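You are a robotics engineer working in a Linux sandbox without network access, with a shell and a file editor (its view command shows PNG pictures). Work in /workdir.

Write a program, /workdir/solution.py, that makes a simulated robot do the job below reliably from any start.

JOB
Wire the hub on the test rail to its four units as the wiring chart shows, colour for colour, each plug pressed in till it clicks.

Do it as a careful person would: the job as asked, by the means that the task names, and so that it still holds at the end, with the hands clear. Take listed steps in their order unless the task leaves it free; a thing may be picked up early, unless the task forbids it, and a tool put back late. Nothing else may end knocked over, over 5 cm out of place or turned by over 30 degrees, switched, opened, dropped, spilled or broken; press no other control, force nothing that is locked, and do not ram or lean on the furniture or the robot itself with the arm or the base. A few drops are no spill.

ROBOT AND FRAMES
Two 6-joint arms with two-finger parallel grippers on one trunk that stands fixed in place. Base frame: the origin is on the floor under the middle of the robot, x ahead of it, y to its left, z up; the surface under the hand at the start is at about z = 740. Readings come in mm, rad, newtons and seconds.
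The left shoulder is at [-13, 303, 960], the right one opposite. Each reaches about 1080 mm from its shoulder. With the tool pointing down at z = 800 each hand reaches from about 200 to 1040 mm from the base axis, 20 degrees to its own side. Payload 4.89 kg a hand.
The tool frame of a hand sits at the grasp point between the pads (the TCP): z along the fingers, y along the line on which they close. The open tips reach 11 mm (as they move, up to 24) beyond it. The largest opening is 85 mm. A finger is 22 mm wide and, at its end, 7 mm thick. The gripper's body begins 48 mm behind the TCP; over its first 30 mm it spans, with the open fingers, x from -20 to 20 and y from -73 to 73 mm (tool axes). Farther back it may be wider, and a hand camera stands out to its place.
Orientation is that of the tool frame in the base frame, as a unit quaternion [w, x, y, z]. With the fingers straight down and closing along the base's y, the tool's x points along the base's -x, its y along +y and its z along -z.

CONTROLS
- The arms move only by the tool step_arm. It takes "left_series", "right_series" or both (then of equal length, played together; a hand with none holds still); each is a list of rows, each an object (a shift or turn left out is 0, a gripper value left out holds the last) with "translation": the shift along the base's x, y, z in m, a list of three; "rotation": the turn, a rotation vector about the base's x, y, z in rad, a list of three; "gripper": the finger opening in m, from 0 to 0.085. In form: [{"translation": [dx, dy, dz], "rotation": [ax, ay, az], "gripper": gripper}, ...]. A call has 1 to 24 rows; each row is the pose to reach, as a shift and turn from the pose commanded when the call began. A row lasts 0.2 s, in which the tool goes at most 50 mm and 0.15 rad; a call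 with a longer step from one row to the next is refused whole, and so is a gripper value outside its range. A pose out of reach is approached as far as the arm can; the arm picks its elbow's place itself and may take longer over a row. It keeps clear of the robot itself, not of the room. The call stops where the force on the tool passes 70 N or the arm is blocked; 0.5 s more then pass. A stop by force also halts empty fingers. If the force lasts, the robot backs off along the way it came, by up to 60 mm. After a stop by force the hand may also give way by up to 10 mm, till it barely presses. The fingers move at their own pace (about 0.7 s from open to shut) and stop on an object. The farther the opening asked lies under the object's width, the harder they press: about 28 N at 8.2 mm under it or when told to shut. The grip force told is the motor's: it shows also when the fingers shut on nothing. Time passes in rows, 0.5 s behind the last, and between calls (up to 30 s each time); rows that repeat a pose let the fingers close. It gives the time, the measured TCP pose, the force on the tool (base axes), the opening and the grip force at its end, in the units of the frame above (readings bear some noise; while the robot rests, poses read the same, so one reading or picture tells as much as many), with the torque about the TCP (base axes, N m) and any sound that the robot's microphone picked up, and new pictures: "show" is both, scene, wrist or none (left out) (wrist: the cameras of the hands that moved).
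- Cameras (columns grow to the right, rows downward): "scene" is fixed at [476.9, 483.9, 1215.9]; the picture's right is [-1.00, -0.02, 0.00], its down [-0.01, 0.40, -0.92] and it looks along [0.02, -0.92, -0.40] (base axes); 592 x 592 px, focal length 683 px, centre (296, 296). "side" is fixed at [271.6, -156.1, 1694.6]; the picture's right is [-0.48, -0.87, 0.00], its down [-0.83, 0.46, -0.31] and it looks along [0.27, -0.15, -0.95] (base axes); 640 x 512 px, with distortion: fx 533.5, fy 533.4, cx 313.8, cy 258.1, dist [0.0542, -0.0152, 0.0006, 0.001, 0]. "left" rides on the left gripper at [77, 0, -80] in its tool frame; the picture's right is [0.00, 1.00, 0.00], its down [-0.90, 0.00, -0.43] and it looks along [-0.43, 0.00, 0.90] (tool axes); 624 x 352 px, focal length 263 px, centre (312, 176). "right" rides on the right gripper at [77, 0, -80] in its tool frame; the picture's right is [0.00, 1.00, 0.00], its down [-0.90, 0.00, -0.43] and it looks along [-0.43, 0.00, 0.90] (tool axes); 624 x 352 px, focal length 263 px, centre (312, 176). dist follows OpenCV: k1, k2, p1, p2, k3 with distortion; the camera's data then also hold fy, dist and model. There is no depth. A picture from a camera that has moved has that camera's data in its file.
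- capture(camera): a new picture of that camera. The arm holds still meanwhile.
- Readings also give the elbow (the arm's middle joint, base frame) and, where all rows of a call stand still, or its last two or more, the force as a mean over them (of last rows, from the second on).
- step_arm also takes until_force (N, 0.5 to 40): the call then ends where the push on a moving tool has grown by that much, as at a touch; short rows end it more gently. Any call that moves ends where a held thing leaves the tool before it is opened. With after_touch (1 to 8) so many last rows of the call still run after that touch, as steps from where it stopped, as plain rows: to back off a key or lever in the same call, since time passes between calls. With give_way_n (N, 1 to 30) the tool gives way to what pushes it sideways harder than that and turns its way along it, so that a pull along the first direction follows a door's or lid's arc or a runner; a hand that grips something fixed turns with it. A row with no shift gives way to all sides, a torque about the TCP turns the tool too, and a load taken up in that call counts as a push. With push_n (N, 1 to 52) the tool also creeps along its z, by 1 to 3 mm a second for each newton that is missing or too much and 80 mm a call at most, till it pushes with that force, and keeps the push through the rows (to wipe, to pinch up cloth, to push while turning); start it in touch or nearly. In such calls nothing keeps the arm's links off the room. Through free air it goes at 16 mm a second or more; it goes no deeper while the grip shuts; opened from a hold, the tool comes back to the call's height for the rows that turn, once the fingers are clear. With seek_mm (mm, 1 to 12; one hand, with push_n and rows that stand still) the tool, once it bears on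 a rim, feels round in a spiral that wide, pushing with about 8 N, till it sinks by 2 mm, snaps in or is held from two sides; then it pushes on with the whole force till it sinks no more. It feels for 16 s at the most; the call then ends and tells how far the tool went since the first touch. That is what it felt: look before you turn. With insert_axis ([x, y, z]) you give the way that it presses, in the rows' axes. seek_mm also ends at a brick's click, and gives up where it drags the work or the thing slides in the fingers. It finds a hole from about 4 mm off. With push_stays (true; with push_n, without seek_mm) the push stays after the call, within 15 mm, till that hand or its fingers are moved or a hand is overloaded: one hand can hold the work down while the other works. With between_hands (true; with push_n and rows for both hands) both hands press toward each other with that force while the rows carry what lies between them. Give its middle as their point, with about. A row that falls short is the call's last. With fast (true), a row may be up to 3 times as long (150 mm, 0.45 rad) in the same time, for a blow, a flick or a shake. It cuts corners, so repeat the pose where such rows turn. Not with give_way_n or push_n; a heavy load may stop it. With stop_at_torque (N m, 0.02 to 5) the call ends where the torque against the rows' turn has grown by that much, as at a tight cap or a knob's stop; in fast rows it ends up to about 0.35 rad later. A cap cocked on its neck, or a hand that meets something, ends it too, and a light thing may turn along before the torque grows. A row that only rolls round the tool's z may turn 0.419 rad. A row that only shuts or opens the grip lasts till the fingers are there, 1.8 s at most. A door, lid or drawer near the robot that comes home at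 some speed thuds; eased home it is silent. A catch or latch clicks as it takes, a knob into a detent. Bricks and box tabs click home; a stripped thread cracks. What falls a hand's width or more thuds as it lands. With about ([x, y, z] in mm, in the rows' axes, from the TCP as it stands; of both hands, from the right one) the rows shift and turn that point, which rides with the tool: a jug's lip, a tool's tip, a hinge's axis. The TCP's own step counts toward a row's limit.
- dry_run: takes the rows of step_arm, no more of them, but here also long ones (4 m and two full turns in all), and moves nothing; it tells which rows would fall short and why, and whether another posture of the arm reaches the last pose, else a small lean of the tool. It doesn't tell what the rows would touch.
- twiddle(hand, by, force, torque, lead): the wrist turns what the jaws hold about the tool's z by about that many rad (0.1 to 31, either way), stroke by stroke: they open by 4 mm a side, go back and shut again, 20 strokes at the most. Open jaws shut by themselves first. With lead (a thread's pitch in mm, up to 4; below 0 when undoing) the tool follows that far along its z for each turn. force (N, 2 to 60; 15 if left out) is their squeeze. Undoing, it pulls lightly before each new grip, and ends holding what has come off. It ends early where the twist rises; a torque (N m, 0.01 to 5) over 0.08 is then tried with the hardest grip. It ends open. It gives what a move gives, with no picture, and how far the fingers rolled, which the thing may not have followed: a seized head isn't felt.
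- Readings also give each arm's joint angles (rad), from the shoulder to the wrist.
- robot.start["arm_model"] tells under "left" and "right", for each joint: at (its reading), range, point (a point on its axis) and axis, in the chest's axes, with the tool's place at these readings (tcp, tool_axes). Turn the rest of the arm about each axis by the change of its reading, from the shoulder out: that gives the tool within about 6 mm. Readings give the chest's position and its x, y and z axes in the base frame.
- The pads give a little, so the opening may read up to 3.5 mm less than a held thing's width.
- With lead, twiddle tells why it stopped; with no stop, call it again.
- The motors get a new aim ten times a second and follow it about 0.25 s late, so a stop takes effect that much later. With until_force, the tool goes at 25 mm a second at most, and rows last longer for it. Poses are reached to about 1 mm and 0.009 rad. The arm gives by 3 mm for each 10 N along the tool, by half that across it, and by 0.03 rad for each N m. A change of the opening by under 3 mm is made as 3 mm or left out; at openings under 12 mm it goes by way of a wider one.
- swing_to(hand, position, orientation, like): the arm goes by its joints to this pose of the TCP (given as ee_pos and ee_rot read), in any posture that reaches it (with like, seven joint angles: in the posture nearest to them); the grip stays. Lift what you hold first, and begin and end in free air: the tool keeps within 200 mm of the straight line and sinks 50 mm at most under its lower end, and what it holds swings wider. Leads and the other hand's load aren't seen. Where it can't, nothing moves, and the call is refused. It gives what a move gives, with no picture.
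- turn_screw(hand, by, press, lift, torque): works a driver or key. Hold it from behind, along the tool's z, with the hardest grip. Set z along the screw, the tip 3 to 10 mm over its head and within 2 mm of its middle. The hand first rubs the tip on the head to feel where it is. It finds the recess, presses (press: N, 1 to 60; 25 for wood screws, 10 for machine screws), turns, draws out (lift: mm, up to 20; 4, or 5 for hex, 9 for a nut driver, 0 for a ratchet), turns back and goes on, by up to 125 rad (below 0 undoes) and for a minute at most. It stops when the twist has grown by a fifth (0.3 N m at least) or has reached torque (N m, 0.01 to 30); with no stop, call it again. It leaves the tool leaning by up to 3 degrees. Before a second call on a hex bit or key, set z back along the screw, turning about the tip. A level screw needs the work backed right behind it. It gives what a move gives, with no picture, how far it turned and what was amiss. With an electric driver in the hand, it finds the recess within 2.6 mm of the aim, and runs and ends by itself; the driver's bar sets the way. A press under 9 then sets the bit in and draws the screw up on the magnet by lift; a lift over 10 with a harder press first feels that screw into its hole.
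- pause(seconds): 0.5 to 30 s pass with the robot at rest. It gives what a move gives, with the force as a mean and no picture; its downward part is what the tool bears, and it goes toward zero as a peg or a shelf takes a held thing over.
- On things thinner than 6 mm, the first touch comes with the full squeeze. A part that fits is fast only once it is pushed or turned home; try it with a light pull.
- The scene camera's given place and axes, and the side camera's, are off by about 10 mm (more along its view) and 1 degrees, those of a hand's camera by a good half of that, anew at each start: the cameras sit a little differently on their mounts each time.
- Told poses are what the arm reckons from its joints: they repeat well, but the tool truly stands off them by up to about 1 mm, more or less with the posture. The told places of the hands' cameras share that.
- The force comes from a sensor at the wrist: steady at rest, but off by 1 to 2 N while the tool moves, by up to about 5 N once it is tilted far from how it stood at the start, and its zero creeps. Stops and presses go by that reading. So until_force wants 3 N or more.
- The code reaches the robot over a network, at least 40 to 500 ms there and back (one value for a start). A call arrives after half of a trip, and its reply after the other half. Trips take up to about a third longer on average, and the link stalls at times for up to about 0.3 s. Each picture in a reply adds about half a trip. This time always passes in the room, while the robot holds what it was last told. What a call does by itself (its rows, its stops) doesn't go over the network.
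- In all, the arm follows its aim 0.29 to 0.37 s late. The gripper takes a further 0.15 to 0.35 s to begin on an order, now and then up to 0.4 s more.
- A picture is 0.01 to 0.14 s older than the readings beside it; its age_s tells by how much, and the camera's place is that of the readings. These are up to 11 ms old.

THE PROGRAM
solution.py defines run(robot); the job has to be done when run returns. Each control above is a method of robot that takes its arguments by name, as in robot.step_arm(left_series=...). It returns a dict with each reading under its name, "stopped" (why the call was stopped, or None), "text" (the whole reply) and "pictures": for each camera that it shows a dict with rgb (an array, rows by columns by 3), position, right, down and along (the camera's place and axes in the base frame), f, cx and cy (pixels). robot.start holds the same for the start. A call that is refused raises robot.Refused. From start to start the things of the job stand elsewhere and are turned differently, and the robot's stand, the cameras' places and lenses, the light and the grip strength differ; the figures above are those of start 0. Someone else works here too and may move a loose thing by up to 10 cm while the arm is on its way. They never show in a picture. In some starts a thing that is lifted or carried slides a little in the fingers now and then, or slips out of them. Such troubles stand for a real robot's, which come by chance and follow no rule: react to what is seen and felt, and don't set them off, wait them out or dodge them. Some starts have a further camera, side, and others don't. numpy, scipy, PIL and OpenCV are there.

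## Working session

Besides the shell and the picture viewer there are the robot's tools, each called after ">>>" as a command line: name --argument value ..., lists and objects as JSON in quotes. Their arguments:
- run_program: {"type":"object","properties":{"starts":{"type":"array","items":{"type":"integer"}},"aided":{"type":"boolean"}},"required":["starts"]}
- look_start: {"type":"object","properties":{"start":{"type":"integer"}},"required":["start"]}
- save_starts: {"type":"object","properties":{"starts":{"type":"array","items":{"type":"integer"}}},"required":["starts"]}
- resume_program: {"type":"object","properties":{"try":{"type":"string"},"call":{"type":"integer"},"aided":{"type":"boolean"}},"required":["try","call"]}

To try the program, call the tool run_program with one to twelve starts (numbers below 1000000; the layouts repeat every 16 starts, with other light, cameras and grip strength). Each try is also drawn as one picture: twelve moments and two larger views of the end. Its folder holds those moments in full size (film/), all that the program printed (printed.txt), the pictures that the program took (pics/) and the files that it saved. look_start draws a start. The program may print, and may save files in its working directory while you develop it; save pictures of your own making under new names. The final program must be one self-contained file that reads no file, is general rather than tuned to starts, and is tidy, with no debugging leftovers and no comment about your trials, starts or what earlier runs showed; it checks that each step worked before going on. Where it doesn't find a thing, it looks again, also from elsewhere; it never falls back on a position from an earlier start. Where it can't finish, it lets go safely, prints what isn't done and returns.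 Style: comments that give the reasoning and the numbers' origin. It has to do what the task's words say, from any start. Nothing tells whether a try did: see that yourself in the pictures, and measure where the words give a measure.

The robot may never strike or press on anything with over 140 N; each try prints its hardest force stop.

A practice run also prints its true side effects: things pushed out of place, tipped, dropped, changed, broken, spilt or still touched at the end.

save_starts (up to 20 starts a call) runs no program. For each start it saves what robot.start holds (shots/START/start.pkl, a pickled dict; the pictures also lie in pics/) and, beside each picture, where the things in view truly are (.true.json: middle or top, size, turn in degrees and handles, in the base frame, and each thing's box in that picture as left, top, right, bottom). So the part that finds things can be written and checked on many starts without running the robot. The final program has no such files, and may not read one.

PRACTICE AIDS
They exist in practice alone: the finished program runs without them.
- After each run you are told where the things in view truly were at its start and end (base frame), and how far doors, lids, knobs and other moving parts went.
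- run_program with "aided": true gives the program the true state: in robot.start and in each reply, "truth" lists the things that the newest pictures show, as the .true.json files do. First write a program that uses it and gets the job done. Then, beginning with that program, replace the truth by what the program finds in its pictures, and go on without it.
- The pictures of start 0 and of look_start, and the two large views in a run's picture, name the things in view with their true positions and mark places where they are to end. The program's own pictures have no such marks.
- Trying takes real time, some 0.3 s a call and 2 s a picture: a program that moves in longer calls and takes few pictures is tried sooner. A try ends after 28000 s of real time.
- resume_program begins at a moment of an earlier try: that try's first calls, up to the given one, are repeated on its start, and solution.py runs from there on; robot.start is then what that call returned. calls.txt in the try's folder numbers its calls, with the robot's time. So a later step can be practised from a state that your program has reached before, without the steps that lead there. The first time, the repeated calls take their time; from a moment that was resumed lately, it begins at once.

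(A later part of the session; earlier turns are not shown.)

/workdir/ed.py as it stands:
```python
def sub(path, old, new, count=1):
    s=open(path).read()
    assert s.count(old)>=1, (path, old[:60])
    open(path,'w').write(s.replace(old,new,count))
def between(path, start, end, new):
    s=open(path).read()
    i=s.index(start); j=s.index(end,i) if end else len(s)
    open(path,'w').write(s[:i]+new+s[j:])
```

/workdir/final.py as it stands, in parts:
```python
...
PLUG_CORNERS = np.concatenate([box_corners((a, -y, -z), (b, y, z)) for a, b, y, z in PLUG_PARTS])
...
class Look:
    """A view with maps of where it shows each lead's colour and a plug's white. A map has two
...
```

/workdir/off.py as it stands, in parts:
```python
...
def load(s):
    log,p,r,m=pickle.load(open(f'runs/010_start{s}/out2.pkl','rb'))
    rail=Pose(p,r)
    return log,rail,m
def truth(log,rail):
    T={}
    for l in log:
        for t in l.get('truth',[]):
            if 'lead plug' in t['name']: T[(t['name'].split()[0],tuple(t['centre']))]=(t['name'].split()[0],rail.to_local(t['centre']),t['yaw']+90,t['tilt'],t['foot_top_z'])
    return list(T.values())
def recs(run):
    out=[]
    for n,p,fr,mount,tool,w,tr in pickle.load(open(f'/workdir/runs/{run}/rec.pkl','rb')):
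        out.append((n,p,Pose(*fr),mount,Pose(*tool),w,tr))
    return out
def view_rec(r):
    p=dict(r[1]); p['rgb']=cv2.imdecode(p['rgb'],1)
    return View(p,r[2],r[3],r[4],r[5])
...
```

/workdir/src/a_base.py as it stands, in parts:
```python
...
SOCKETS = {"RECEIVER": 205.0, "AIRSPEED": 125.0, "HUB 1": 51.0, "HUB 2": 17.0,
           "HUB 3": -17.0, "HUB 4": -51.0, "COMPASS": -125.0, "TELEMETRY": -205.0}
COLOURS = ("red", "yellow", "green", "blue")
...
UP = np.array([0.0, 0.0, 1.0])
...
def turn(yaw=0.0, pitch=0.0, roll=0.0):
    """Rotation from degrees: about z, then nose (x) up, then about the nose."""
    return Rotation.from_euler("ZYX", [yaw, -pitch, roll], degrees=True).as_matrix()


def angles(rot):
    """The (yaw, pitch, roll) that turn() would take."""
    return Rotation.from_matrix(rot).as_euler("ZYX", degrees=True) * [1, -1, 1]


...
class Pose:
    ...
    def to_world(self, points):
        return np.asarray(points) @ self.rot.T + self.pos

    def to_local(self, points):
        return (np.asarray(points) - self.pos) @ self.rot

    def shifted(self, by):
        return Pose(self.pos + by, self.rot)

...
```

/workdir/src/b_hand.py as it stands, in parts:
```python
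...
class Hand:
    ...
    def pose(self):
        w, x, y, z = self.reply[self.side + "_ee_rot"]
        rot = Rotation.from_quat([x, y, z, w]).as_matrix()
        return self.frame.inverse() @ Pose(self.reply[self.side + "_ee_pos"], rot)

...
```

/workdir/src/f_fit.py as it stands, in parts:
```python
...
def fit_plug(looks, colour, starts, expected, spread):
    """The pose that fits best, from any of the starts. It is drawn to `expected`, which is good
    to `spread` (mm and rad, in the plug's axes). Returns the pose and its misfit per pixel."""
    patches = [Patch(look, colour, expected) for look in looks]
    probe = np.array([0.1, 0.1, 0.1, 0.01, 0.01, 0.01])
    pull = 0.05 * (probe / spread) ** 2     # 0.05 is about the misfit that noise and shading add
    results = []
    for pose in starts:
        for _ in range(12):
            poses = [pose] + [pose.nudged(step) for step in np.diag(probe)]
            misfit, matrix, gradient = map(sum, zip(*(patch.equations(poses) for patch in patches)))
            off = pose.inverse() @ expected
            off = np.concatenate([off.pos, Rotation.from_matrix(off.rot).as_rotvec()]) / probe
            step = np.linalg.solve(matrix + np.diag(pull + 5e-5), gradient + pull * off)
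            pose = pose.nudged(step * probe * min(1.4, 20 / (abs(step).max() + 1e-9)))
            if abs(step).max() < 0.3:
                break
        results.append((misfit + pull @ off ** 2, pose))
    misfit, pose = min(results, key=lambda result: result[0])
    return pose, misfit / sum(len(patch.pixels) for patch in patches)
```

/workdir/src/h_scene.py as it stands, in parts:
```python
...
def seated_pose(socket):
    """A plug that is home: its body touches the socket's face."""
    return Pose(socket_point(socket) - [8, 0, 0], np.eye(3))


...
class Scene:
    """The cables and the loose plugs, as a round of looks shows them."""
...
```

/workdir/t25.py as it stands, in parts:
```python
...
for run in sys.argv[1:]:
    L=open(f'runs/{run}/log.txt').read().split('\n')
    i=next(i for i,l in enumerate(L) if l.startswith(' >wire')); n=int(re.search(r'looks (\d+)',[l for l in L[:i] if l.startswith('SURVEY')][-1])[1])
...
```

```bash
cd /workdir
python - <<'E'
from off import *
R=recs('025_start37')
for t in R[90][6]:
    if 'plug' in t['name']: print(t)
E
cat > ev.py <<'E'
# ev.py TAG RUN... : perception against truth on all recorded surveys -> /tmp/ev_TAG.pkl
from off import *
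import sys,re,os
from multiprocessing import Pool
cv2.setNumThreads(1)
def surveys(run):
    L=open(f'runs/{run}/log.txt').read()
    return [int(x) for x in re.findall(r'SURVEY call \d+ looks (\d+)',L)]
def truths(R):
    T={}
    for r in R:
        for t in r[6] or []:
            if 'lead plug' in t['name']:
                c=t['name'].split()[0]; p=r[2].to_local(t['centre'])
                for k in [k for k in T if k[0]==c and np.linalg.norm(T[k][1]-p)<6]: del T[k]
                T[(c,tuple(t['centre']))]=(c,p,t['yaw']+90,t['tilt'])
    return list(T.values())
def seated_of(T):
    return {s:c for c,p,_,_ in T for s in SOCKETS if np.linalg.norm(p-seated_pose(s).pos)<2.8}
def scene_at(R,n,count=7):
    T=truths(R[n:n+7])
    return Scene([Look(view_rec(r)) for r in R[n:n+count]],seated_of(T)),T
def one(run):
    R=recs(run); out=[]
    for n in surveys(run):
        s,T=scene_at(R,n)
        out.append((run,n,T,seated_of(T),s.seated,{c:[(p.pos,angles(p.rot)) for p in s.loose[c]] for c in COLOURS}))
    return out
def report(tag,show=True):
    D=pickle.load(open(f'/tmp/ev_{tag}.pkl','rb')); C=Counter(); E=[]
    for run,n,T,st,seen,loose in D:
        if st!=seen: C['seated wrong']+=1; print(run,n,'seated',set(st)^set(seen))
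        free=[t for t in T if not any(np.linalg.norm(t[1]-seated_pose(s).pos)<2.8 for s in SOCKETS)]
        for c,p,yaw,tilt in free:
            m=[(np.linalg.norm(q-p),q,a) for q,a in loose[c]]; m=min(m,key=lambda x:x[0]) if m else None
            C['plugs']+=1
            if m is None or m[0]>8:
                C['missed']+=1
                if show: print(run,n,'missed',c,p.round(),round(yaw),round(tilt))
                continue
            t=np.degrees(np.arccos(abs(turn(*m[2])[2,2]))); tt=min(tilt,180-tilt)
            E.append([*(m[1]-p),t-tt])
            if abs(t-tt)>15 or m[0]>3.5:
                C['bad']+=1
                if show: print(run,n,'bad',c,p.round(),round(yaw),round(tilt),m[1].round(),m[2].round())
        for c in COLOURS:
            for q,a in loose[c]:
                if not any(t[0]==c and np.linalg.norm(t[1]-q)<8 for t in T):
                    C['false']+=1
                    if show: print(run,n,'false',c,q.round(),a.round())
    print(C,np.median(E,0).round(2),np.percentile(np.abs(E),90,axis=0).round(2))
if __name__=='__main__':
    tag=sys.argv[1]
    runs=[os.path.basename(os.path.dirname(f)) for a in sys.argv[2:] for f in sorted(glob.glob(f'runs/{a}*/rec.pkl'))]
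    if runs:
        with Pool(2) as P: pickle.dump(sum(P.map(one,runs,1),[]),open(f'/tmp/ev_{tag}.pkl','wb'))
    report(tag)
E
export OMP_NUM_THREADS=1 OPENBLAS_NUM_THREADS=1; time python ev.py a 024 025
```

```text
{'name': 'red lead plug', 'centre': [679.0, -253.0, 794.0], 'size': [15.0, 10.0, 30.0], 'yaw': -90.0, 'tilt': 89, 'foot_top_z': [789.0, 799.0]}
{'name': 'red lead plug', 'centre': [582.0, -365.0, 746.0], 'size': [15.0, 10.0, 30.0], 'yaw': -151.0, 'tilt': 90, 'foot_top_z': [740.0, 752.0]}
{'name': 'yellow lead plug', 'centre': [679.0, -287.0, 793.0], 'size': [15.0, 10.0, 30.0], 'yaw': -90.0, 'tilt': 96, 'foot_top_z': [786.0, 799.0]}
{'name': 'yellow lead plug', 'centre': [679.0, -145.0, 794.0], 'size': [15.0, 10.0, 30.0], 'yaw': -89.0, 'tilt': 90, 'foot_top_z': [789.0, 799.0]}
{'name': 'green lead plug', 'centre': [679.0, -219.0, 794.0], 'size': [15.0, 10.0, 30.0], 'yaw': -89.0, 'tilt': 89, 'foot_top_z': [789.0, 799.0]}
{'name': 'green lead plug', 'centre': [679.0, -395.0, 794.0], 'size': [15.0, 10.0, 30.0], 'yaw': -90.0, 'tilt': 89, 'foot_top_z': [789.0, 799.0]}
{'name': 'blue lead plug', 'centre': [499.0, -183.0, 745.0], 'size': [15.0, 10.0, 30.0], 'yaw': -105.0, 'tilt': 90, 'foot_top_z': [740.0, 750.0]}
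{'name': 'blue lead plug', 'centre': [473.0, -222.0, 745.0], 'size': [15.0, 10.0, 30.0], 'yaw': -102.0, 'tilt': 90, 'foot_top_z': [740.0, 750.0]}
024_start13 8 bad red [-28. -38.   5.] -9 90 [-28. -36.   5.] [-8. -0.  0.]
024_start13 8 bad red [-35. -86.   5.] -9 90 [-36. -84.   5.] [-8. -0.  0.]
024_start13 8 bad yellow [-139.  175.    5.] 11 90 [-140.  176.    5.] [10. -0.  0.]
024_start13 8 bad yellow [-158.   75.    5.] -19 90 [-159.   76.    5.] [-19.  -0.   0.]
024_start13 8 bad green [ -15. -163.    5.] -11 90 [ -16. -160.    5.] [-11.  -0.   0.]
024_start13 8 bad green [ -24. -210.    5.] -11 90 [ -25. -207.    5.] [-11.  -0.   0.]
024_start13 8 bad blue [-118.   47.    5.] -10 90 [-119.   49.    5.] [-10.  -0.   0.]
024_start13 8 bad blue [-120.    7.    5.] -11 90 [-121.    8.    5.] [-11.  -0.   0.]
024_start13 15 bad red [-28. -38.   5.] -9 90 [-28. -36.   5.] [-8. -0.  0.]
024_start13 15 bad red [-35. -86.   5.] -9 90 [-35. -84.   5.] [-8. -0.  0.]
024_start13 15 bad yellow [-148.  171.    5.] -3 90 [-149.  172.    5.] [-4. -0.  0.]
024_start13 15 bad yellow [-191.   84.    5.] -28 90 [-192.   85.    5.] [-28.  -0.   0.]
024_start13 15 bad green [ -15. -163.    5.] -11 90 [ -16. -161.    5.] [-11.  -0.   0.]
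024_start13 15 bad green [ -24. -210.    5.] -11 90 [ -25. -208.    5.] [-12.  -0.   0.]
024_start13 15 bad blue [-181.   64.    5.] -21 90 [-183.   66.    5.] [-21.  -0.   0.]
024_start13 15 bad blue [-176.   25.    5.] -16 90 [-178.   26.    5.] [-16.  -0.   0.]
024_start13 22 bad red [-179.    1.    5.] -7 90 [-179.    2.    5.] [-7. -0.  0.]
024_start13 22 bad red [-177.  -53.    5.] -9 90 [-177.  -51.    5.] [-9. -0.  0.]
024_start13 22 bad yellow [-148.  171.    5.] -3 90 [-149.  172.    5.] [-4. -0.  0.]
024_start13 22 bad yellow [-191.   84.    5.] -28 90 [-192.   85.    5.] [-28.  -0.   0.]
024_start13 22 bad green [ -15. -163.    5.] -11 90 [ -16. -161.    5.] [-11.  -0.   0.]
024_start13 22 bad green [ -24. -210.    5.] -11 90 [ -25. -208.    5.] [-11.  -0.   0.]
024_start13 22 bad blue [-181.   64.    5.] -21 90 [-183.   66.    5.] [-21.  -0.   0.]
024_start13 22 bad blue [-176.   25.    5.] -16 90 [-178.   26.    5.] [-16.  -0.   0.]
024_start13 29 bad red [-179.    1.    5.] -7 90 [-179.    2.    5.] [-7. -0.  0.]
024_start13 29 bad red [-177.  -53.    5.] -9 90 [-177.  -52.    5.] [-9. -0.  0.]
024_start13 29 bad yellow [-148.  171.    5.] -3 90 [-149.  172.    5.] [-4. -0.  0.]
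024_start13 29 bad yellow [-191.   84.    5.] -28 90 [-192.   85.    5.] [-28.  -0.   0.]
024_start13 29 bad green [-179. -113.    5.] -13 90 [-180. -112.    5.] [-14.  -0.   0.]
024_start13 29 bad green [-183. -164.    5.] -15 90 [-184. -163.    5.] [-15.  -0.   0.]
024_start13 29 bad blue [-181.   64.    5.] -21 90 [-183.   66.    5.] [-21.  -0.   0.]
024_start13 29 bad blue [-176.   25.    5.] -16 90 [-178.   26.    5.] [-17.  -0.   0.]
024_start13 39 bad red [-178.    1.    5.] -7 90 [-178.    2.    5.] [-7. -0.  0.]
024_start13 39 bad red [-177.  -53.    5.] -9 90 [-177.  -51.    5.] [-9. -0.  0.]
024_start13 39 bad yellow [-148.  171.    5.] -3 90 [-149.  172.    5.] [-4. -0.  0.]
024_start13 39 bad yellow [-191.   84.    5.] -28 90 [-192.   85.    5.] [-28.  -0.   0.]
024_start13 39 bad green [-197.  -96.    6.] 265 86 [-198.  -95.    6.] [-94.  -5.   3.]
024_start13 39 bad blue [-181.   64.    5.] -21 90 [-182.   65.    5.] [-22.  -0.   0.]
024_start13 39 bad blue [-176.   25.    5.] -16 90 [-178.   26.    5.] [-17.  -0.   0.]
024_start13 48 bad red [-178.    1.    5.] -7 90 [-178.    2.    5.] [-7. -0.  0.]
024_start13 48 bad red [-177.  -53.    5.] -9 90 [-177.  -52.    5.] [-10.  -0.   0.]
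024_start13 48 bad yellow [-148.  171.    5.] -3 90 [-149.  172.    5.] [-4. -0.  0.]
024_start13 48 bad yellow [-191.   84.    5.] -28 90 [-192.   85.    5.] [-28.  -0.   0.]
024_start13 48 bad blue [-181.   64.    5.] -21 90 [-182.   65.    5.] [-21.  -0.   0.]
024_start13 48 bad blue [-176.   25.    5.] -16 90 [-178.   26.    5.] [-17.  -0.   0.]
024_start13 55 bad red [-178.    1.    5.] -7 90 [-178.    2.    5.] [-7. -0.  0.]
024_start13 55 bad red [-177.  -53.    5.] -9 90 [-177.  -52.    5.] [-9. -0.  0.]
024_start13 55 bad yellow [-150.  170.    5.] -15 90 [-151.  171.    5.] [-15.  -0.   0.]
024_start13 55 bad yellow [-169.  109.    5.] -27 90 [-170.  110.    5.] [-27.  -0.   0.]
024_start13 55 bad blue [-181.   64.    5.] -21 90 [-182.   65.    5.] [-21.  -0.   0.]
024_start13 64 bad red [-178.    1.    5.] -7 90 [-178.    2.    5.] [-7. -0.  0.]
024_start13 64 bad red [-177.  -53.    5.] -9 90 [-177.  -52.    5.] [-9. -0.  0.]
024_start13 64 bad yellow [-169.  128.    6.] 76 86 [-170.  129.    6.] [75. -4. -1.]
024_start13 64 bad blue [-168.   61.    5.] -18 90 [-170.   62.    5.] [-18.  -0.   0.]
024_start13 64 missed blue [-176.   25.    5.] -15 90
024_start13 77 bad red [-178.    1.    5.] -7 90 [-178.    2.    5.] [-7. -0.  0.]
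024_start13 77 bad red [-177.  -53.    5.] -9 90 [-177.  -52.    5.] [-9. -0.  0.]
024_start13 77 bad yellow [-183.  132.    6.] 84 86 [-184.  133.    5.] [84. -0.  0.]
024_start13 77 bad blue [-172.   66.    5.] -14 90 [-174.   67.    5.] [-14.  -0.   0.]
024_start13 77 missed blue [-181.   26.    5.] -14 90
024_start13 90 bad red [-178.    1.    5.] -7 90 [-178.    2.    5.] [-7. -0.  0.]
024_start13 90 bad red [-177.  -53.    5.] -9 90 [-177.  -51.    5.] [-9. -0.  0.]
024_start13 90 bad yellow [-184.  133.    6.] 83 86 [-185.  134.    6.] [83. -5. -1.]
024_start13 90 missed blue [-181.   26.    5.] -14 90
024_start13 105 bad red [-177.  -53.    5.] -9 90 [-177.  -51.    5.] [-9. -0.  0.]
024_start13 105 bad blue [-174.   66.    5.] -14 90 [-176.   68.    5.] [-14.  -0.   0.]
024_start13 105 bad blue [-181.   26.    5.] -14 90 [-182.   28.    5.] [-14.  -0.   0.]
024_start13 112 bad red [-199.   -9.    5.] -4 90 [-200.   -8.    5.] [-4. -0.  0.]
024_start13 112 bad red [-186.  -50.    5.] 0 90 [-186.  -49.    5.] [-0. -0.  0.]
024_start13 112 bad blue [-181.   26.    5.] -14 90 [-182.   27.    5.] [-14.  -0.   0.]
024_start13 123 bad red [-132. -100.    5.] -63 90 [-133.  -98.    5.] [-63.  -0.   0.]
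024_start13 123 bad blue [-174.   66.    5.] -15 90 [-175.   68.    5.] [-14.  -0.   0.]
024_start13 123 bad blue [-174.   29.    5.] -11 90 [-175.   30.    5.] [-10.  -0.   0.]
024_start13 133 bad blue [-174.   66.    5.] -15 90 [-175.   67.    5.] [-15.  -0.   0.]
024_start13 133 bad blue [-175.   29.    5.] -10 90 [-176.   30.    5.] [-10.  -0.   0.]
024_start13 142 bad blue [-195.  -58.    5.] 102 90 [-195.  -57.    5.] [101.  -0.   0.]
024_start6 10 bad red [-47. -39.   5.] -20 90 [-48. -37.   5.] [-20.  -0.   0.]
024_start6 10 bad red [-51. -88.   5.] -21 90 [-52. -87.   5.] [-21.  -0.   0.]
024_start6 10 bad yellow [-93. 208.   5.] -10 90 [-94. 209.   5.] [-10.  -0.   0.]
024_start6 10 bad yellow [-102.  161.    5.] -10 90 [-102.  162.    5.] [-10.  -0.   0.]
024_start6 10 bad green [-152. -118.    5.] 19 90 [-153. -117.    5.] [20. -0.  0.]
024_start6 10 bad green [-136. -163.    5.] 19 90 [-137. -162.    5.] [19. -0.  0.]
024_start6 10 bad blue [-64.  34.   6.] -3 83 [-65.  35.   6.] [-3. -7. -1.]
024_start6 10 missed blue [-92.  82.   9.] 262 95
024_start6 23 bad red [-47. -39.   5.] -20 90 [-48. -38.   5.] [-21.  -0.   0.]
024_start6 23 bad red [-51. -88.   5.] -21 90 [-52. -87.   5.] [-21.  -0.   0.]
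024_start6 23 bad yellow [-175.  219.    5.] -2 90 [-175.  221.    5.] [-2. -0.  0.]
024_start6 23 bad yellow [-174.  170.    5.] -3 90 [-175.  171.    5.] [-3. -0.  0.]
024_start6 23 bad green [-152. -118.    5.] 19 90 [-153. -117.    5.] [19. -0.  0.]
024_start6 23 bad green [-136. -163.    5.] 19 90 [-137. -162.    5.] [19. -0.  0.]
024_start6 23 bad blue [-64.  34.   6.] -3 83 [-65.  35.   6.] [-3. -7. -2.]
024_start6 23 missed blue [-92.  82.   9.] 262 95
024_start6 36 bad red [-173.  -34.    5.] -23 90 [-174.  -33.    5.] [-23.  -0.   0.]
024_start6 36 bad yellow [-175.  219.    5.] -2 90 [-175.  221.    5.] [-2. -0.  0.]
024_start6 36 bad yellow [-174.  170.    5.] -3 90 [-175.  171.    5.] [-3. -0.  0.]
024_start6 36 bad green [-152. -118.    5.] 19 90 [-153. -117.    5.] [19. -0.  0.]
024_start6 36 bad green [-136. -163.    5.] 19 90 [-137. -162.    5.] [19. -0.  0.]
024_start6 36 bad blue [-183.   71.    6.] -21 82 [-184.   72.    7.] [-21.  -9.  -3.]
024_start6 36 missed blue [-175.   89.    9.] 225 95
024_start6 49 bad red [-160.    3.    5.] -24 90 [-161.    5.    5.] [-24.  -0.   0.]
024_start6 49 bad red [-173.  -34.    5.] -23 90 [-174.  -33.    5.] [-23.  -0.   0.]
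024_start6 49 bad yellow [-175.  219.    5.] -2 90 [-175.  221.    5.] [-2. -0.  0.]
024_start6 49 bad yellow [-174.  170.    5.] -3 90 [-175.  171.    5.] [-3. -0.  0.]
024_start6 49 bad green [-183. -111.    5.] -16 90 [-183. -110.    5.] [-15.  -0.   0.]
024_start6 49 bad green [-181. -157.    5.] -14 90 [-182. -156.    5.] [-15.  -0.   0.]
024_start6 49 bad blue [-183.   71.    6.] -21 82 [-184.   72.    6.] [-21.  -9.  -1.]
024_start6 49 missed blue [-175.   89.    9.] 225 95
024_start6 62 bad red [-160.    3.    5.] -24 90 [-161.    5.    5.] [-24.  -0.   0.]
024_start6 62 bad red [-173.  -34.    5.] -23 90 [-174.  -33.    5.] [-23.  -0.   0.]
024_start6 62 bad yellow [-175.  219.    5.] -2 90 [-175.  221.    5.] [-1. -0.  0.]
024_start6 62 bad yellow [-174.  170.    5.] -3 90 [-175.  171.    5.] [-3. -0.  0.]
024_start6 62 bad green [-183. -111.    5.] -16 90 [-184. -110.    5.] [-16.  -0.   0.]
024_start6 62 bad green [-181. -157.    5.] -14 90 [-181. -156.    5.] [-15.  -0.   0.]
024_start6 62 bad blue [-182.   71.    6.] -21 82 [-183.   72.    7.] [-22.  -8.  -2.]
024_start6 62 missed blue [-175.   90.    8.] 247 94
024_start6 75 bad red [-160.    3.    5.] -24 90 [-161.    5.    5.] [-24.  -0.   0.]
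024_start6 75 bad red [-173.  -34.    5.] -23 90 [-174.  -33.    5.] [-23.  -0.   0.]
024_start6 75 bad yellow [-175.  219.    5.] -2 90 [-176.  221.    5.] [-2. -0.  0.]
024_start6 75 bad yellow [-174.  170.    5.] -3 90 [-175.  171.    5.] [-3. -0.  0.]
024_start6 75 bad green [-183. -111.    5.] -16 90 [-183. -110.    5.] [-16.  -0.   0.]
024_start6 75 bad blue [-182.   71.    6.] -21 82 [-182.   72.    7.] [-21.  -8.  -3.]
024_start6 75 missed blue [-175.   91.    8.] 254 94
024_start6 90 bad red [-160.    3.    5.] -24 90 [-161.    5.    5.] [-24.  -0.   0.]
024_start6 90 bad red [-173.  -34.    5.] -23 91 [-174.  -33.    5.] [-23.  -0.   0.]
024_start6 90 bad yellow [-175.  219.    5.] -2 90 [-175.  221.    5.] [-2. -0.  0.]
024_start6 90 bad yellow [-174.  170.    5.] -3 90 [-175.  171.    5.] [-3. -0.  0.]
024_start6 90 bad green [-197.  -94.    6.] 263 86 [-197.  -93.    5.] [-96.  -0.   0.]
024_start6 90 bad blue [-182.   71.    6.] -21 82 [-182.   73.    6.] [-21.  -8.  -2.]
024_start6 90 missed blue [-175.   91.    8.] 254 94
024_start6 105 bad red [-160.    3.    5.] -24 90 [-161.    5.    5.] [-24.  -0.   0.]
024_start6 105 bad red [-173.  -34.    5.] -23 90 [-173.  -33.    5.] [-23.  -0.   0.]
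024_start6 105 bad yellow [-175.  219.    5.] -2 90 [-175.  221.    5.] [-1. -0.  0.]
024_start6 105 bad blue [-182.   71.    6.] -21 82 [-182.   73.    7.] [-21.  -8.  -3.]
024_start6 105 bad blue [-175.   91.    8.] 254 94 [-175.   93.   14.] [ 17.  17. -69.]
024_start6 114 bad red [-32. -90.   5.] -27 88 [-32. -89.   5.] [-27.  -0.   0.]
024_start6 114 bad yellow [-175.  219.    5.] -2 90 [-175.  221.    5.] [-2. -0.  0.]
024_start6 114 bad yellow [-174.  170.    5.] -3 90 [-175.  171.    5.] [-3. -0.  0.]
024_start6 114 bad blue [-113.  121.    8.] 45 79 [-113.  122.    8.] [ 42. -10.  -9.]
024_start6 114 missed blue [-132.  131.    9.] 265 90
024_start6 127 bad red [ -71. -111.    5.] -45 89 [ -72. -110.    5.] [-45.  -0.   0.]
024_start6 127 bad yellow [-175.  219.    5.] -2 90 [-175.  221.    5.] [-2. -0.  0.]
024_start6 127 bad yellow [-174.  170.    5.] -3 90 [-175.  171.    5.] [-3. -0.  0.]
024_start6 127 bad green [ -65. -140.    5.] -48 90 [ -65. -138.    5.] [-48.  -0.   0.]
024_start6 127 bad blue [-117.  128.    8.] 51 81 [-118.  129.    9.] [ 47.  -9. -16.]
024_start6 127 missed blue [-136.  136.    9.] 267 91
024_start6 140 bad red [ -96. -116.    5.] -41 90 [ -96. -115.    5.] [-41.  -0.   0.]
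024_start6 140 bad yellow [-175.  219.    5.] -2 90 [-175.  221.    5.] [-1. -0.  0.]
024_start6 140 bad yellow [-174.  170.    5.] -3 90 [-175.  171.    5.] [-3. -0.  0.]
024_start6 140 bad green [-29.  28.   5.] 13 90 [-29.  29.   5.] [13. -0.  0.]
024_start6 140 bad green [ -84. -139.    5.] -36 90 [ -85. -138.    5.] [-35.  -0.   0.]
024_start6 140 bad blue [-118.  129.    9.] 49 82 [-119.  130.    9.] [ 45.  -8. -22.]
024_start6 140 bad blue [-137.  138.    8.] 266 90 [-138.  139.    9.] [85. -0. 34.]
024_start6 153 bad yellow [-175.  219.    5.] -2 90 [-175.  221.    5.] [-2. -0.  0.]
024_start6 153 bad yellow [-174.  170.    5.] -3 90 [-175.  171.    5.] [-3. -0.  0.]
024_start6 153 bad green [-178.  -50.    6.] 9 86 [-178.  -49.    6.] [ 8. -7. -1.]
024_start6 153 bad green [-208. -174.    5.] -10 90 [-209. -172.    5.] [-10.  -0.   0.]
024_start6 153 bad blue [-117.  128.    8.] 49 81 [-118.  129.    9.] [ 44.  -8. -18.]
024_start6 153 missed blue [-136.  137.    9.] 266 91
024_start6 168 bad yellow [-175.  219.    5.] -2 90 [-176.  221.    5.] [-2. -0.  0.]
024_start6 168 bad yellow [-174.  170.    5.] -3 90 [-175.  171.    5.] [-3. -0.  0.]
024_start6 168 missed green [-110.  124.   14.] 38 90
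024_start6 168 bad green [-189. -136.    5.] -70 90 [-190. -135.    5.] [-70.  -0.   0.]
024_start6 168 missed blue [-94. 163.   7.] 51 83
024_start6 168 false blue [-108.  121.   13.] [ 81.  16. -75.]
024_start6 181 bad yellow [-175.  219.    5.] -2 90 [-176.  221.    5.] [-1. -0.  0.]
024_start6 181 bad yellow [-174.  170.    5.] -3 90 [-175.  171.    5.] [-3. -0.  0.]
024_start6 181 bad green [-317.  -87.    6.] 87 85 [-318.  -86.    6.] [87. -8.  1.]
< truncated lines 176-763 >
...] [ 5. -0.  0.]
025_start43 8 bad green [-108. -140.    5.] -4 90 [-108. -139.    5.] [-4. -0.  0.]
025_start43 8 bad green [-111. -188.    5.] -4 90 [-111. -187.    5.] [-3. -0.  0.]
025_start43 8 bad blue [-52. -24.   5.] 5 90 [-53. -23.   5.] [ 6. -0.  0.]
025_start43 8 bad blue [-47. -72.   5.] 5 90 [-48. -71.   5.] [ 6. -0.  0.]
025_start43 15 bad red [-17.  57.   5.] 4 90 [-17.  58.   5.] [ 4. -0.  0.]
025_start43 15 bad red [-13.   9.   5.] 4 90 [-14.  10.   5.] [ 5. -0.  0.]
025_start43 15 bad yellow [-168.  113.    5.] 5 90 [-168.  114.    5.] [ 5. -0.  0.]
025_start43 15 bad yellow [-164.   65.    5.] 5 90 [-165.   66.    5.] [ 5. -0.  0.]
025_start43 15 bad green [-108. -140.    5.] -4 90 [-108. -139.    5.] [-3. -0.  0.]
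025_start43 15 bad green [-111. -188.    5.] -4 90 [-111. -187.    5.] [-4. -0.  0.]
025_start43 15 bad blue [-175.  -10.    5.] -10 90 [-176.   -9.    5.] [-9. -0.  0.]
025_start43 15 bad blue [-178.  -59.    5.] -10 90 [-179.  -58.    5.] [-10.  -0.   0.]
025_start43 22 bad red [-17.  57.   5.] 4 90 [-17.  58.   5.] [ 4. -0.  0.]
025_start43 22 bad red [-13.   9.   5.] 4 90 [-14.  10.   5.] [ 5. -0.  0.]
025_start43 22 bad yellow [-168.  113.    5.] 5 90 [-168.  114.    5.] [ 5. -0.  0.]
025_start43 22 bad yellow [-164.   65.    5.] 5 90 [-165.   66.    5.] [ 5. -0.  0.]
025_start43 22 bad green [-182. -115.    5.] -16 90 [-182. -114.    5.] [-15.  -0.   0.]
025_start43 22 bad green [-184. -165.    5.] -17 90 [-184. -164.    5.] [-17.  -0.   0.]
025_start43 22 bad blue [-175.  -10.    5.] -10 90 [-176.   -9.    5.] [-9. -0.  0.]
025_start43 22 bad blue [-178.  -59.    5.] -10 90 [-179.  -58.    5.] [-10.  -0.   0.]
025_start43 29 bad red [-176.   65.    6.] -19 86 [-176.   66.    5.] [-19.  -0.   0.]
025_start43 29 bad red [-179.   37.    5.] -9 90 [-180.   38.    5.] [-9. -0.  0.]
025_start43 29 bad yellow [-163.  113.    5.] 3 90 [-164.  114.    5.] [ 3. -0.  0.]
025_start43 29 bad yellow [-164.   84.    5.] 14 91 [-164.   85.    5.] [14. -0.  0.]
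025_start43 29 bad green [-182. -115.    5.] -16 90 [-182. -114.    5.] [-16.  -0.   0.]
025_start43 29 bad green [-184. -165.    5.] -17 90 [-184. -164.    5.] [-17.  -0.   0.]
025_start43 29 bad blue [-175.  -10.    5.] -10 90 [-176.   -9.    5.] [-9. -0.  0.]
025_start43 29 bad blue [-178.  -59.    5.] -10 90 [-179.  -58.    5.] [-10.  -0.   0.]
025_start43 37 bad red [-176.   65.    6.] -19 86 [-176.   66.    5.] [-19.  -0.   0.]
025_start43 37 bad yellow [-163.  113.    5.] 3 90 [-164.  114.    5.] [ 3. -0.  0.]
025_start43 37 bad yellow [-164.   84.    5.] 14 91 [-164.   85.    5.] [14. -0.  0.]
025_start43 37 bad green [-182. -115.    5.] -16 90 [-182. -114.    5.] [-16.  -0.   0.]
025_start43 37 bad green [-184. -165.    5.] -17 90 [-184. -164.    5.] [-17.  -0.   0.]
025_start43 37 bad blue [-175.  -10.    5.] -10 90 [-176.   -9.    5.] [-9. -0.  0.]
025_start43 37 bad blue [-178.  -59.    5.] -10 90 [-179.  -58.    5.] [-10.  -0.   0.]
025_start43 45 bad red [-175.   65.    6.] -19 86 [-176.   66.    5.] [-19.  -5.   1.]
025_start43 45 bad red [-179.   37.    5.] -9 90 [-180.   38.    5.] [-9. -0.  0.]
025_start43 45 bad yellow [-163.  113.    5.] 3 90 [-164.  114.    5.] [ 3. -0.  0.]
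025_start43 45 bad yellow [-164.   84.    5.] 14 91 [-164.   85.    5.] [14. -0.  0.]
025_start43 45 bad green [-182. -115.    5.] -16 90 [-182. -114.    5.] [-16.  -0.   0.]
025_start43 45 bad green [-184. -165.    5.] -17 90 [-184. -164.    5.] [-17.  -0.   0.]
025_start43 45 bad blue [-175.  -10.    5.] -10 90 [-176.   -9.    5.] [-9. -0.  0.]
025_start43 45 bad blue [-178.  -59.    5.] -10 90 [-179.  -58.    5.] [-10.  -0.   0.]
025_start43 53 bad red [-175.   65.    6.] -19 86 [-176.   66.    6.] [-19.  -5.   1.]
025_start43 53 bad red [-179.   37.    5.] -9 90 [-180.   38.    5.] [-9. -0.  0.]
025_start43 53 bad yellow [-163.  113.    5.] 3 90 [-164.  114.    5.] [ 3. -0.  0.]
025_start43 53 bad yellow [-163.   84.    5.] 14 91 [-164.   85.    5.] [14. -0.  0.]
025_start43 53 bad green [-182. -115.    5.] -16 90 [-182. -114.    5.] [-15.  -0.   0.]
025_start43 53 bad green [-184. -165.    5.] -17 90 [-184. -164.    5.] [-16.  -0.   0.]
025_start43 53 bad blue [-175.  -10.    5.] -10 90 [-176.   -9.    5.] [-9. -0.  0.]
025_start43 53 bad blue [-178.  -59.    5.] -10 90 [-179.  -58.    5.] [-11.  -0.   0.]
025_start43 62 bad red [-175.   65.    6.] -19 86 [-176.   66.    5.] [-20.  -0.   0.]
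025_start43 62 bad red [-179.   37.    5.] -9 90 [-182.   39.    7.] [ -8.   5. -65.]
025_start43 62 bad yellow [-163.  113.    5.] 3 90 [-164.  114.    5.] [ 3. -0.  0.]
025_start43 62 bad yellow [-163.   84.    5.] 14 91 [-164.   85.    5.] [14. -0.  0.]
025_start43 62 bad green [-200.  -96.    7.] 263 86 [-200.  -94.    7.] [-97.  -3.   8.]
025_start43 62 bad blue [-175.  -10.    5.] -10 90 [-176.   -9.    5.] [-10.  -0.   0.]
025_start43 71 bad red [-175.   65.    6.] -19 86 [-176.   66.    5.] [-19.  -5.   1.]
025_start43 71 bad red [-179.   37.    5.] -9 90 [-180.   38.    5.] [-9. -0.  0.]
025_start43 71 bad yellow [-163.  113.    5.] 3 90 [-164.  114.    5.] [ 3. -0.  0.]
025_start43 71 bad yellow [-163.   84.    5.] 14 91 [-164.   85.    5.] [14. -0.  0.]
025_start43 71 bad blue [-175.  -10.    5.] -10 90 [-176.   -9.    5.] [-10.  -0.   0.]
025_start43 71 bad blue [-178.  -59.    5.] -10 90 [-179.  -58.    5.] [-10.  -0.   0.]
025_start43 80 bad red [-175.   65.    6.] -19 86 [-176.   66.    6.] [-19.  -5.   2.]
025_start43 80 bad yellow [-163.  113.    5.] 3 90 [-164.  114.    5.] [ 3. -0.  0.]
025_start43 80 bad yellow [-163.   84.    5.] 14 91 [-164.   85.    5.] [14. -0.  0.]
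025_start43 80 bad blue [-183.  -60.    5.] 96 90 [-183.  -59.    5.] [96. -0.  0.]
025_start43 89 bad red [-175.   65.    6.] -19 86 [-176.   66.    5.] [-19.  -0.   0.]
025_start43 89 bad yellow [-163.  113.    5.] 3 90 [-164.  114.    5.] [ 3. -0.  0.]
025_start43 89 bad yellow [-163.   84.    5.] 14 91 [-164.   85.    5.] [14. -0.  0.]
025_start43 97 bad red [-175.   66.    6.] -18 86 [-175.   67.    5.] [-19.  -5.   1.]
025_start43 97 bad red [-179.   37.    5.] -9 90 [-180.   38.    5.] [-9. -0.  0.]
025_start43 97 bad yellow [-163.  113.    5.] 3 90 [-164.  114.    5.] [ 3. -0.  0.]
025_start43 97 bad yellow [-163.   84.    5.] 14 92 [-163.   85.    5.] [14. -0.  0.]
025_start43 105 bad red [-175.   66.    6.] -17 86 [-175.   67.    5.] [-17.  -0.   0.]
025_start43 105 bad red [-179.   37.    5.] -9 90 [-180.   38.    5.] [-9. -0.  0.]
025_start43 105 bad yellow [-163.  113.    5.] 3 90 [-164.  114.    5.] [ 3. -0.  0.]
025_start43 105 bad yellow [-163.   84.    5.] 14 92 [-163.   85.    5.] [14. -0.  0.]
025_start43 113 bad red [-174.   66.    6.] -17 86 [-175.   67.    6.] [-17.  -5.  -2.]
025_start43 113 bad red [-179.   37.    5.] -9 90 [-180.   38.    5.] [-8. -0.  0.]
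025_start43 113 bad yellow [-163.  113.    5.] 3 90 [-164.  114.    5.] [ 3. -0.  0.]
025_start43 113 bad yellow [-162.   84.    5.] 14 91 [-162.   85.    5.] [14. -0.  0.]
025_start43 121 bad red [-173.   66.    6.] -16 86 [-174.   67.    5.] [-16.  -0.   0.]
025_start43 121 bad red [-179.   37.    5.] -9 90 [-180.   38.    5.] [-9. -0.  0.]
025_start43 121 bad yellow [-163.  113.    5.] 3 90 [-164.  114.    5.] [ 3. -0.  0.]
025_start43 121 bad yellow [-162.   84.    5.] 14 92 [-162.   85.    5.] [14. -0.  0.]
025_start43 129 bad red [-171.   65.    5.] -21 90 [-172.   66.    5.] [-20.  -0.   0.]
025_start43 129 bad red [-179.   37.    5.] -9 90 [-180.   38.    5.] [-9. -0.  0.]
025_start43 129 bad yellow [-190.  231.    5.] -12 88 [-190.  232.    5.] [-11.  -0.   0.]
025_start43 129 bad yellow [-247.  137.    5.] -44 90 [-247.  138.    5.] [-43.  -0.   0.]
025_start43 137 bad red [-171.   65.    5.] -21 90 [-172.   66.    5.] [-20.  -0.   0.]
025_start43 137 bad red [-179.   37.    5.] -9 90 [-180.   38.    5.] [-9. -0.  0.]
025_start43 137 bad yellow [-190.  231.    5.] -12 88 [-190.  232.    5.] [-11.  -0.   0.]
025_start43 137 bad yellow [-247.  137.    5.] -44 90 [-247.  138.    5.] [-43.  -0.   0.]
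025_start43 146 bad red [-171.   65.    5.] -21 90 [-172.   66.    5.] [-20.  -0.   0.]
025_start43 146 bad red [-179.   37.    5.] -9 90 [-180.   38.    5.] [-9. -0.  0.]
025_start43 146 bad yellow [-171.  248.    6.] 88 89 [-171.  249.    5.] [88. -0.  0.]
025_start43 157 bad red [-171.   65.    5.] -21 90 [-172.   66.    5.] [-21.  -0.   0.]
025_start43 157 bad red [-179.   37.    5.] -9 90 [-180.   38.    5.] [-9. -0.  0.]
025_start43 164 bad red [-171.   65.    5.] -21 90 [-172.   66.    5.] [-20.  -0.   0.]
025_start43 164 bad red [-179.   37.    5.] -9 90 [-180.   38.    5.] [-9. -0.  0.]
025_start43 172 bad red [-171.   65.    5.] -21 90 [-172.   66.    5.] [-20.  -0.   0.]
025_start43 172 bad red [-179.   37.    5.] -9 90 [-180.   38.    5.] [-9. -0.  0.]
025_start43 181 bad red [-92. 123.   6.] 57 90 [-93. 124.   6.] [57.  0. -7.]
025_start47 8 bad red [-139.   -5.    5.] 26 90 [-139.   -5.    5.] [26. -0.  0.]
025_start47 8 bad red [-118.  -48.    5.] 26 90 [-118.  -48.    5.] [26. -0.  0.]
025_start47 8 bad yellow [-42. 131.   5.] 5 90 [-43. 131.   5.] [ 4. -0.  0.]
025_start47 8 bad green [-40. -42.   5.] -30 90 [-40. -42.   5.] [-30.  -0.   0.]
025_start47 8 bad green [-64. -83.   5.] -30 90 [-64. -83.   5.] [-30.  -0.   0.]
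025_start47 8 bad blue [-12.  64.   5.] -17 90 [-12.  63.   5.] [-18.  -0.   0.]
025_start47 8 bad blue [-26.  18.   5.] -17 90 [-27.  18.   5.] [-18.  -0.   0.]
025_start47 15 bad red [-139.   -5.    5.] 26 90 [-139.   -5.    5.] [26. -0.  0.]
025_start47 15 bad red [-118.  -48.    5.] 26 90 [-118.  -48.    5.] [26. -0.  0.]
025_start47 15 bad yellow [-175.  189.    5.] -6 90 [-176.  189.    5.] [-6. -0.  0.]
025_start47 15 bad yellow [-177.  140.    5.] -8 90 [-178.  140.    5.] [-8. -0.  0.]
025_start47 15 bad green [-40. -42.   5.] -30 90 [-41. -42.   5.] [-30.  -0.   0.]
025_start47 15 bad green [-64. -83.   5.] -30 90 [-65. -83.   5.] [-30.  -0.   0.]
025_start47 15 bad blue [-12.  64.   5.] -17 90 [-13.  64.   5.] [-18.  -0.   0.]
025_start47 22 bad red [-139.   -5.    5.] 26 90 [-139.   -5.    5.] [26. -0.  0.]
025_start47 22 bad red [-118.  -48.    5.] 26 90 [-118.  -48.    5.] [26. -0.  0.]
025_start47 22 bad yellow [-175.  189.    5.] -6 90 [-176.  189.    5.] [-6. -0.  0.]
025_start47 22 bad yellow [-177.  140.    5.] -8 90 [-178.  140.    5.] [-8. -0.  0.]
025_start47 22 bad green [-40. -42.   5.] -30 90 [-40. -42.   5.] [-30.  -0.   0.]
025_start47 22 bad green [-64. -83.   5.] -30 90 [-64. -83.   5.] [-30.  -0.   0.]
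025_start47 22 bad blue [-173.   96.    5.] -6 90 [-174.   96.    5.] [-6. -0.  0.]
025_start47 22 bad blue [-177.   42.    5.] -8 90 [-178.   42.    5.] [-9. -0.  0.]
025_start47 29 bad red [-177.   -8.    5.] -9 90 [-177.   -8.    5.] [-9. -0.  0.]
025_start47 29 bad red [-181.  -56.    5.] -8 90 [-181.  -56.    5.] [-9. -0.  0.]
025_start47 29 bad yellow [-175.  189.    5.] -6 90 [-176.  189.    5.] [-6. -0.  0.]
025_start47 29 bad yellow [-177.  140.    5.] -8 90 [-178.  140.    5.] [-8. -0.  0.]
025_start47 29 bad green [-40. -42.   5.] -30 90 [-41. -42.   5.] [-30.  -0.   0.]
025_start47 29 bad green [-64. -83.   5.] -30 90 [-65. -83.   5.] [-30.  -0.   0.]
025_start47 29 bad blue [-173.   96.    5.] -6 90 [-174.   96.    5.] [-6. -0.  0.]
025_start47 36 bad red [-177.   -8.    5.] -9 90 [-177.   -8.    5.] [-9. -0.  0.]
025_start47 36 bad red [-181.  -56.    5.] -8 90 [-181.  -56.    5.] [-9. -0.  0.]
025_start47 36 bad yellow [-175.  189.    5.] -6 90 [-176.  189.    5.] [-6. -0.  0.]
025_start47 36 bad yellow [-177.  140.    5.] -8 90 [-178.  140.    5.] [-7. -0.  0.]
025_start47 36 bad green [-169.  -91.    5.] -45 90 [-170.  -91.    5.] [-45.  -0.   0.]
025_start47 36 bad green [-207. -126.    5.] -48 90 [-208. -126.    5.] [-48.  -0.   0.]
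025_start47 36 bad blue [-173.   96.    5.] -6 90 [-174.   96.    5.] [-6. -0.  0.]
025_start47 36 bad blue [-177.   42.    5.] -8 90 [-178.   42.    5.] [-9. -0.  0.]
025_start47 45 bad red [-177.   -8.    5.] -9 90 [-177.   -8.    5.] [-9. -0.  0.]
025_start47 45 bad red [-181.  -56.    5.] -8 90 [-181.  -56.    5.] [-9. -0.  0.]
025_start47 45 bad yellow [-175.  189.    5.] -6 90 [-176.  189.    5.] [-6. -0.  0.]
025_start47 45 bad yellow [-177.  140.    5.] -8 90 [-178.  140.    5.] [-8. -0.  0.]
025_start47 45 bad green [-147.  -58.    5.] 65 93 [-147.  -59.    5.] [64. -0.  0.]
025_start47 45 bad blue [-177.   42.    5.] -8 90 [-178.   42.    5.] [-8. -0.  0.]
025_start47 53 bad red [-176.   -8.    5.] -8 90 [-177.   -8.    5.] [-8. -0.  0.]
025_start47 53 bad red [-183.  -56.    5.] -6 90 [-183.  -56.    5.] [-6. -0.  0.]
025_start47 53 bad yellow [-175.  189.    5.] -6 90 [-176.  189.    5.] [-6. -0.  0.]
025_start47 53 bad yellow [-177.  140.    5.] -8 90 [-178.  140.    5.] [-8. -0.  0.]
025_start47 53 bad green [-147.  -58.    5.] 65 93 [-147.  -59.    5.] [64. -0.  0.]
025_start47 53 bad blue [-173.   96.    5.] -6 90 [-174.   96.    5.] [-6. -0.  0.]
025_start47 53 bad blue [-177.   42.    5.] -8 90 [-178.   42.    5.] [-8. -0.  0.]
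025_start47 62 bad red [-177.   -8.    5.] -6 90 [-177.   -8.    5.] [-7. -0.  0.]
025_start47 62 bad red [-185.  -57.    5.] -3 90 [-185.  -57.    5.] [-3. -0.  0.]
025_start47 62 bad yellow [-175.  189.    5.] -6 90 [-176.  189.    5.] [-6. -0.  0.]
025_start47 62 bad yellow [-177.  140.    5.] -8 90 [-178.  140.    5.] [-8. -0.  0.]
025_start47 62 bad blue [-173.   96.    5.] -6 90 [-174.   96.    5.] [-6. -0.  0.]
025_start47 62 bad blue [-177.   42.    5.] -8 90 [-178.   42.    5.] [-8. -0.  0.]
025_start47 72 bad red [-140. -103.    5.] -76 90 [-140. -103.    5.] [-76.  -0.   0.]
025_start47 72 bad yellow [-175.  189.    5.] -6 90 [-176.  189.    5.] [-6. -0.  0.]
025_start47 72 bad blue [-177.   42.    5.] -8 90 [-177.   42.    5.] [-8. -0.  0.]
025_start47 81 bad yellow [-175.  189.    5.] -6 90 [-176.  189.    5.] [-6. -0.  0.]
025_start47 81 bad yellow [-177.  140.    5.] -8 90 [-178.  140.    5.] [-8. -0.  0.]
025_start47 81 bad blue [-173.   96.    5.] -6 90 [-174.   96.    5.] [-6. -0.  0.]
025_start47 81 bad blue [-177.   42.    5.] -8 90 [-177.   42.    5.] [-8. -0.  0.]
025_start47 90 bad yellow [-120.  238.    5.] 69 90 [-121.  238.    5.] [69. -0.  0.]
025_start47 90 missed blue [-173.   96.    5.] -6 90
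025_start47 90 bad blue [-177.   42.    5.] -8 90 [-177.   42.    5.] [-8. -0.  0.]
025_start47 105 bad blue [-173.   96.    5.] -6 90 [-174.   96.    5.] [-6. -0.  0.]
025_start47 105 bad blue [-177.   42.    5.] -8 90 [-178.   42.    5.] [-8. -0.  0.]
025_start47 114 bad blue [-200.  -58.    5.] 104 90 [-200.  -58.    5.] [103.  -0.   0.]
Counter({'plugs': 976, 'bad': 904, 'missed': 21, 'false': 3}) [-0.39  0.34  0.12   nan] [1.06 1.59 0.71  nan]/workdir/ev.py:41: RuntimeWarning: invalid value encountered in arccos
  t=np.degrees(np.arccos(abs(turn(*m[2])[2,2]))); tt=min(tilt,180-tilt)

real	6m22.720s
user	12m32.411s
sys	0m2.064s
```

```bash
cd /workdir; python - <<'E'
from ed import *
sub('ev.py',"t['yaw']+90,t['tilt'])","t['yaw']+90,t['foot_top_z'][1]-t['foot_top_z'][0])")
sub('ev.py',"t=np.degrees(np.arccos(abs(turn(*m[2])[2,2]))); tt=min(tilt,180-tilt)","t=np.ptp((PLUG_CORNERS[8:]@turn(*m[2]).T)[:,2]); tt=tilt")
sub('ev.py',"if abs(t-tt)>15 or m[0]>3.5:","if abs(t-tt)>3.5 or m[0]>4:")
sub('ev.py',"    report(tag)","    report(tag,os.environ.get('SHOW'))")
sub('src/f_fit.py',"""            if abs(step).max() < 0.3:
""","""            pose = pose.shifted(max(0, -1 - pose.to_world(PLUG_CORNERS)[:, 2].min()) * UP)     # not in the bench
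            if abs(step).max() < 0.3:
""")
E
export OMP_NUM_THREADS=1 OPENBLAS_NUM_THREADS=1; python ev.py b 024 025 | tail -3; SHOW=1 python ev.py b | tail -70 | cut -c1-110
```

```text
Counter({'plugs': 976, 'missed': 19, 'bad': 6, 'false': 2}) [-0.39  0.34  0.12  0.  ] [1.06 1.59 0.7  0.96]
024_start13 64 missed blue [-176.   25.    5.] -15 10
024_start13 77 missed blue [-181.   26.    5.] -14 10
024_start13 90 missed blue [-181.   26.    5.] -14 10
024_start6 10 missed blue [-92.  82.   9.] 262 19
024_start6 23 missed blue [-92.  82.   9.] 262 19
024_start6 36 missed blue [-175.   89.    9.] 225 19
024_start6 49 missed blue [-175.   89.    9.] 225 19
024_start6 62 missed blue [-175.   90.    8.] 247 18
024_start6 75 missed blue [-175.   91.    8.] 254 18
024_start6 90 missed blue [-175.   91.    8.] 254 18
024_start6 105 bad blue [-175.   91.    8.] 254 18 [-175.   93.   14.] [ 17.  17. -69.]
024_start6 114 missed blue [-132.  131.    9.] 265 18
024_start6 127 missed blue [-136.  136.    9.] 267 18
024_start6 153 missed blue [-136.  137.    9.] 266 18
024_start6 168 missed green [-110.  124.   14.] 38 11
024_start6 168 missed blue [-94. 163.   7.] 51 17
024_start6 168 false blue [-108.  121.   13.] [ 81.  16. -75.]
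024_start6 181 missed blue [-244.   14.    9.] -59 21
024_start6 181 false blue [-321.  -72.    9.] [-36.   6.  68.]
024_start6 190 missed blue [-244.   14.    9.] -59 21
024_start6 205 missed blue [-244.   14.    9.] -59 21
024_start6 218 missed blue [-251.   55.    9.] -48 20
024_start7 38 bad blue [-178.   39.    4.] -8 10 [-180.   38.    9.] [ -9.  10. -60.]
024_start8 56 bad blue [-176.   82.    4.] -12 10 [-175.   83.    7.] [-8. 12. -3.]
025_start34 116 bad red [-179.  -24.    5.] -8 10 [-182.  -17.    8.] [-76.  -7.  78.]
025_start36 88 bad blue [-174.   53.    6.] -5 10 [-175.   54.    6.] [ -2. -10.   5.]
025_start43 62 bad red [-179.   37.    5.] -9 10 [-182.   38.    9.] [ -9.   8. -66.]
Counter({'plugs': 976, 'missed': 19, 'bad': 6, 'false': 2}) [-0.39  0.34  0.12  0.  ] [1.06 1.59 0.7  0.96]
```

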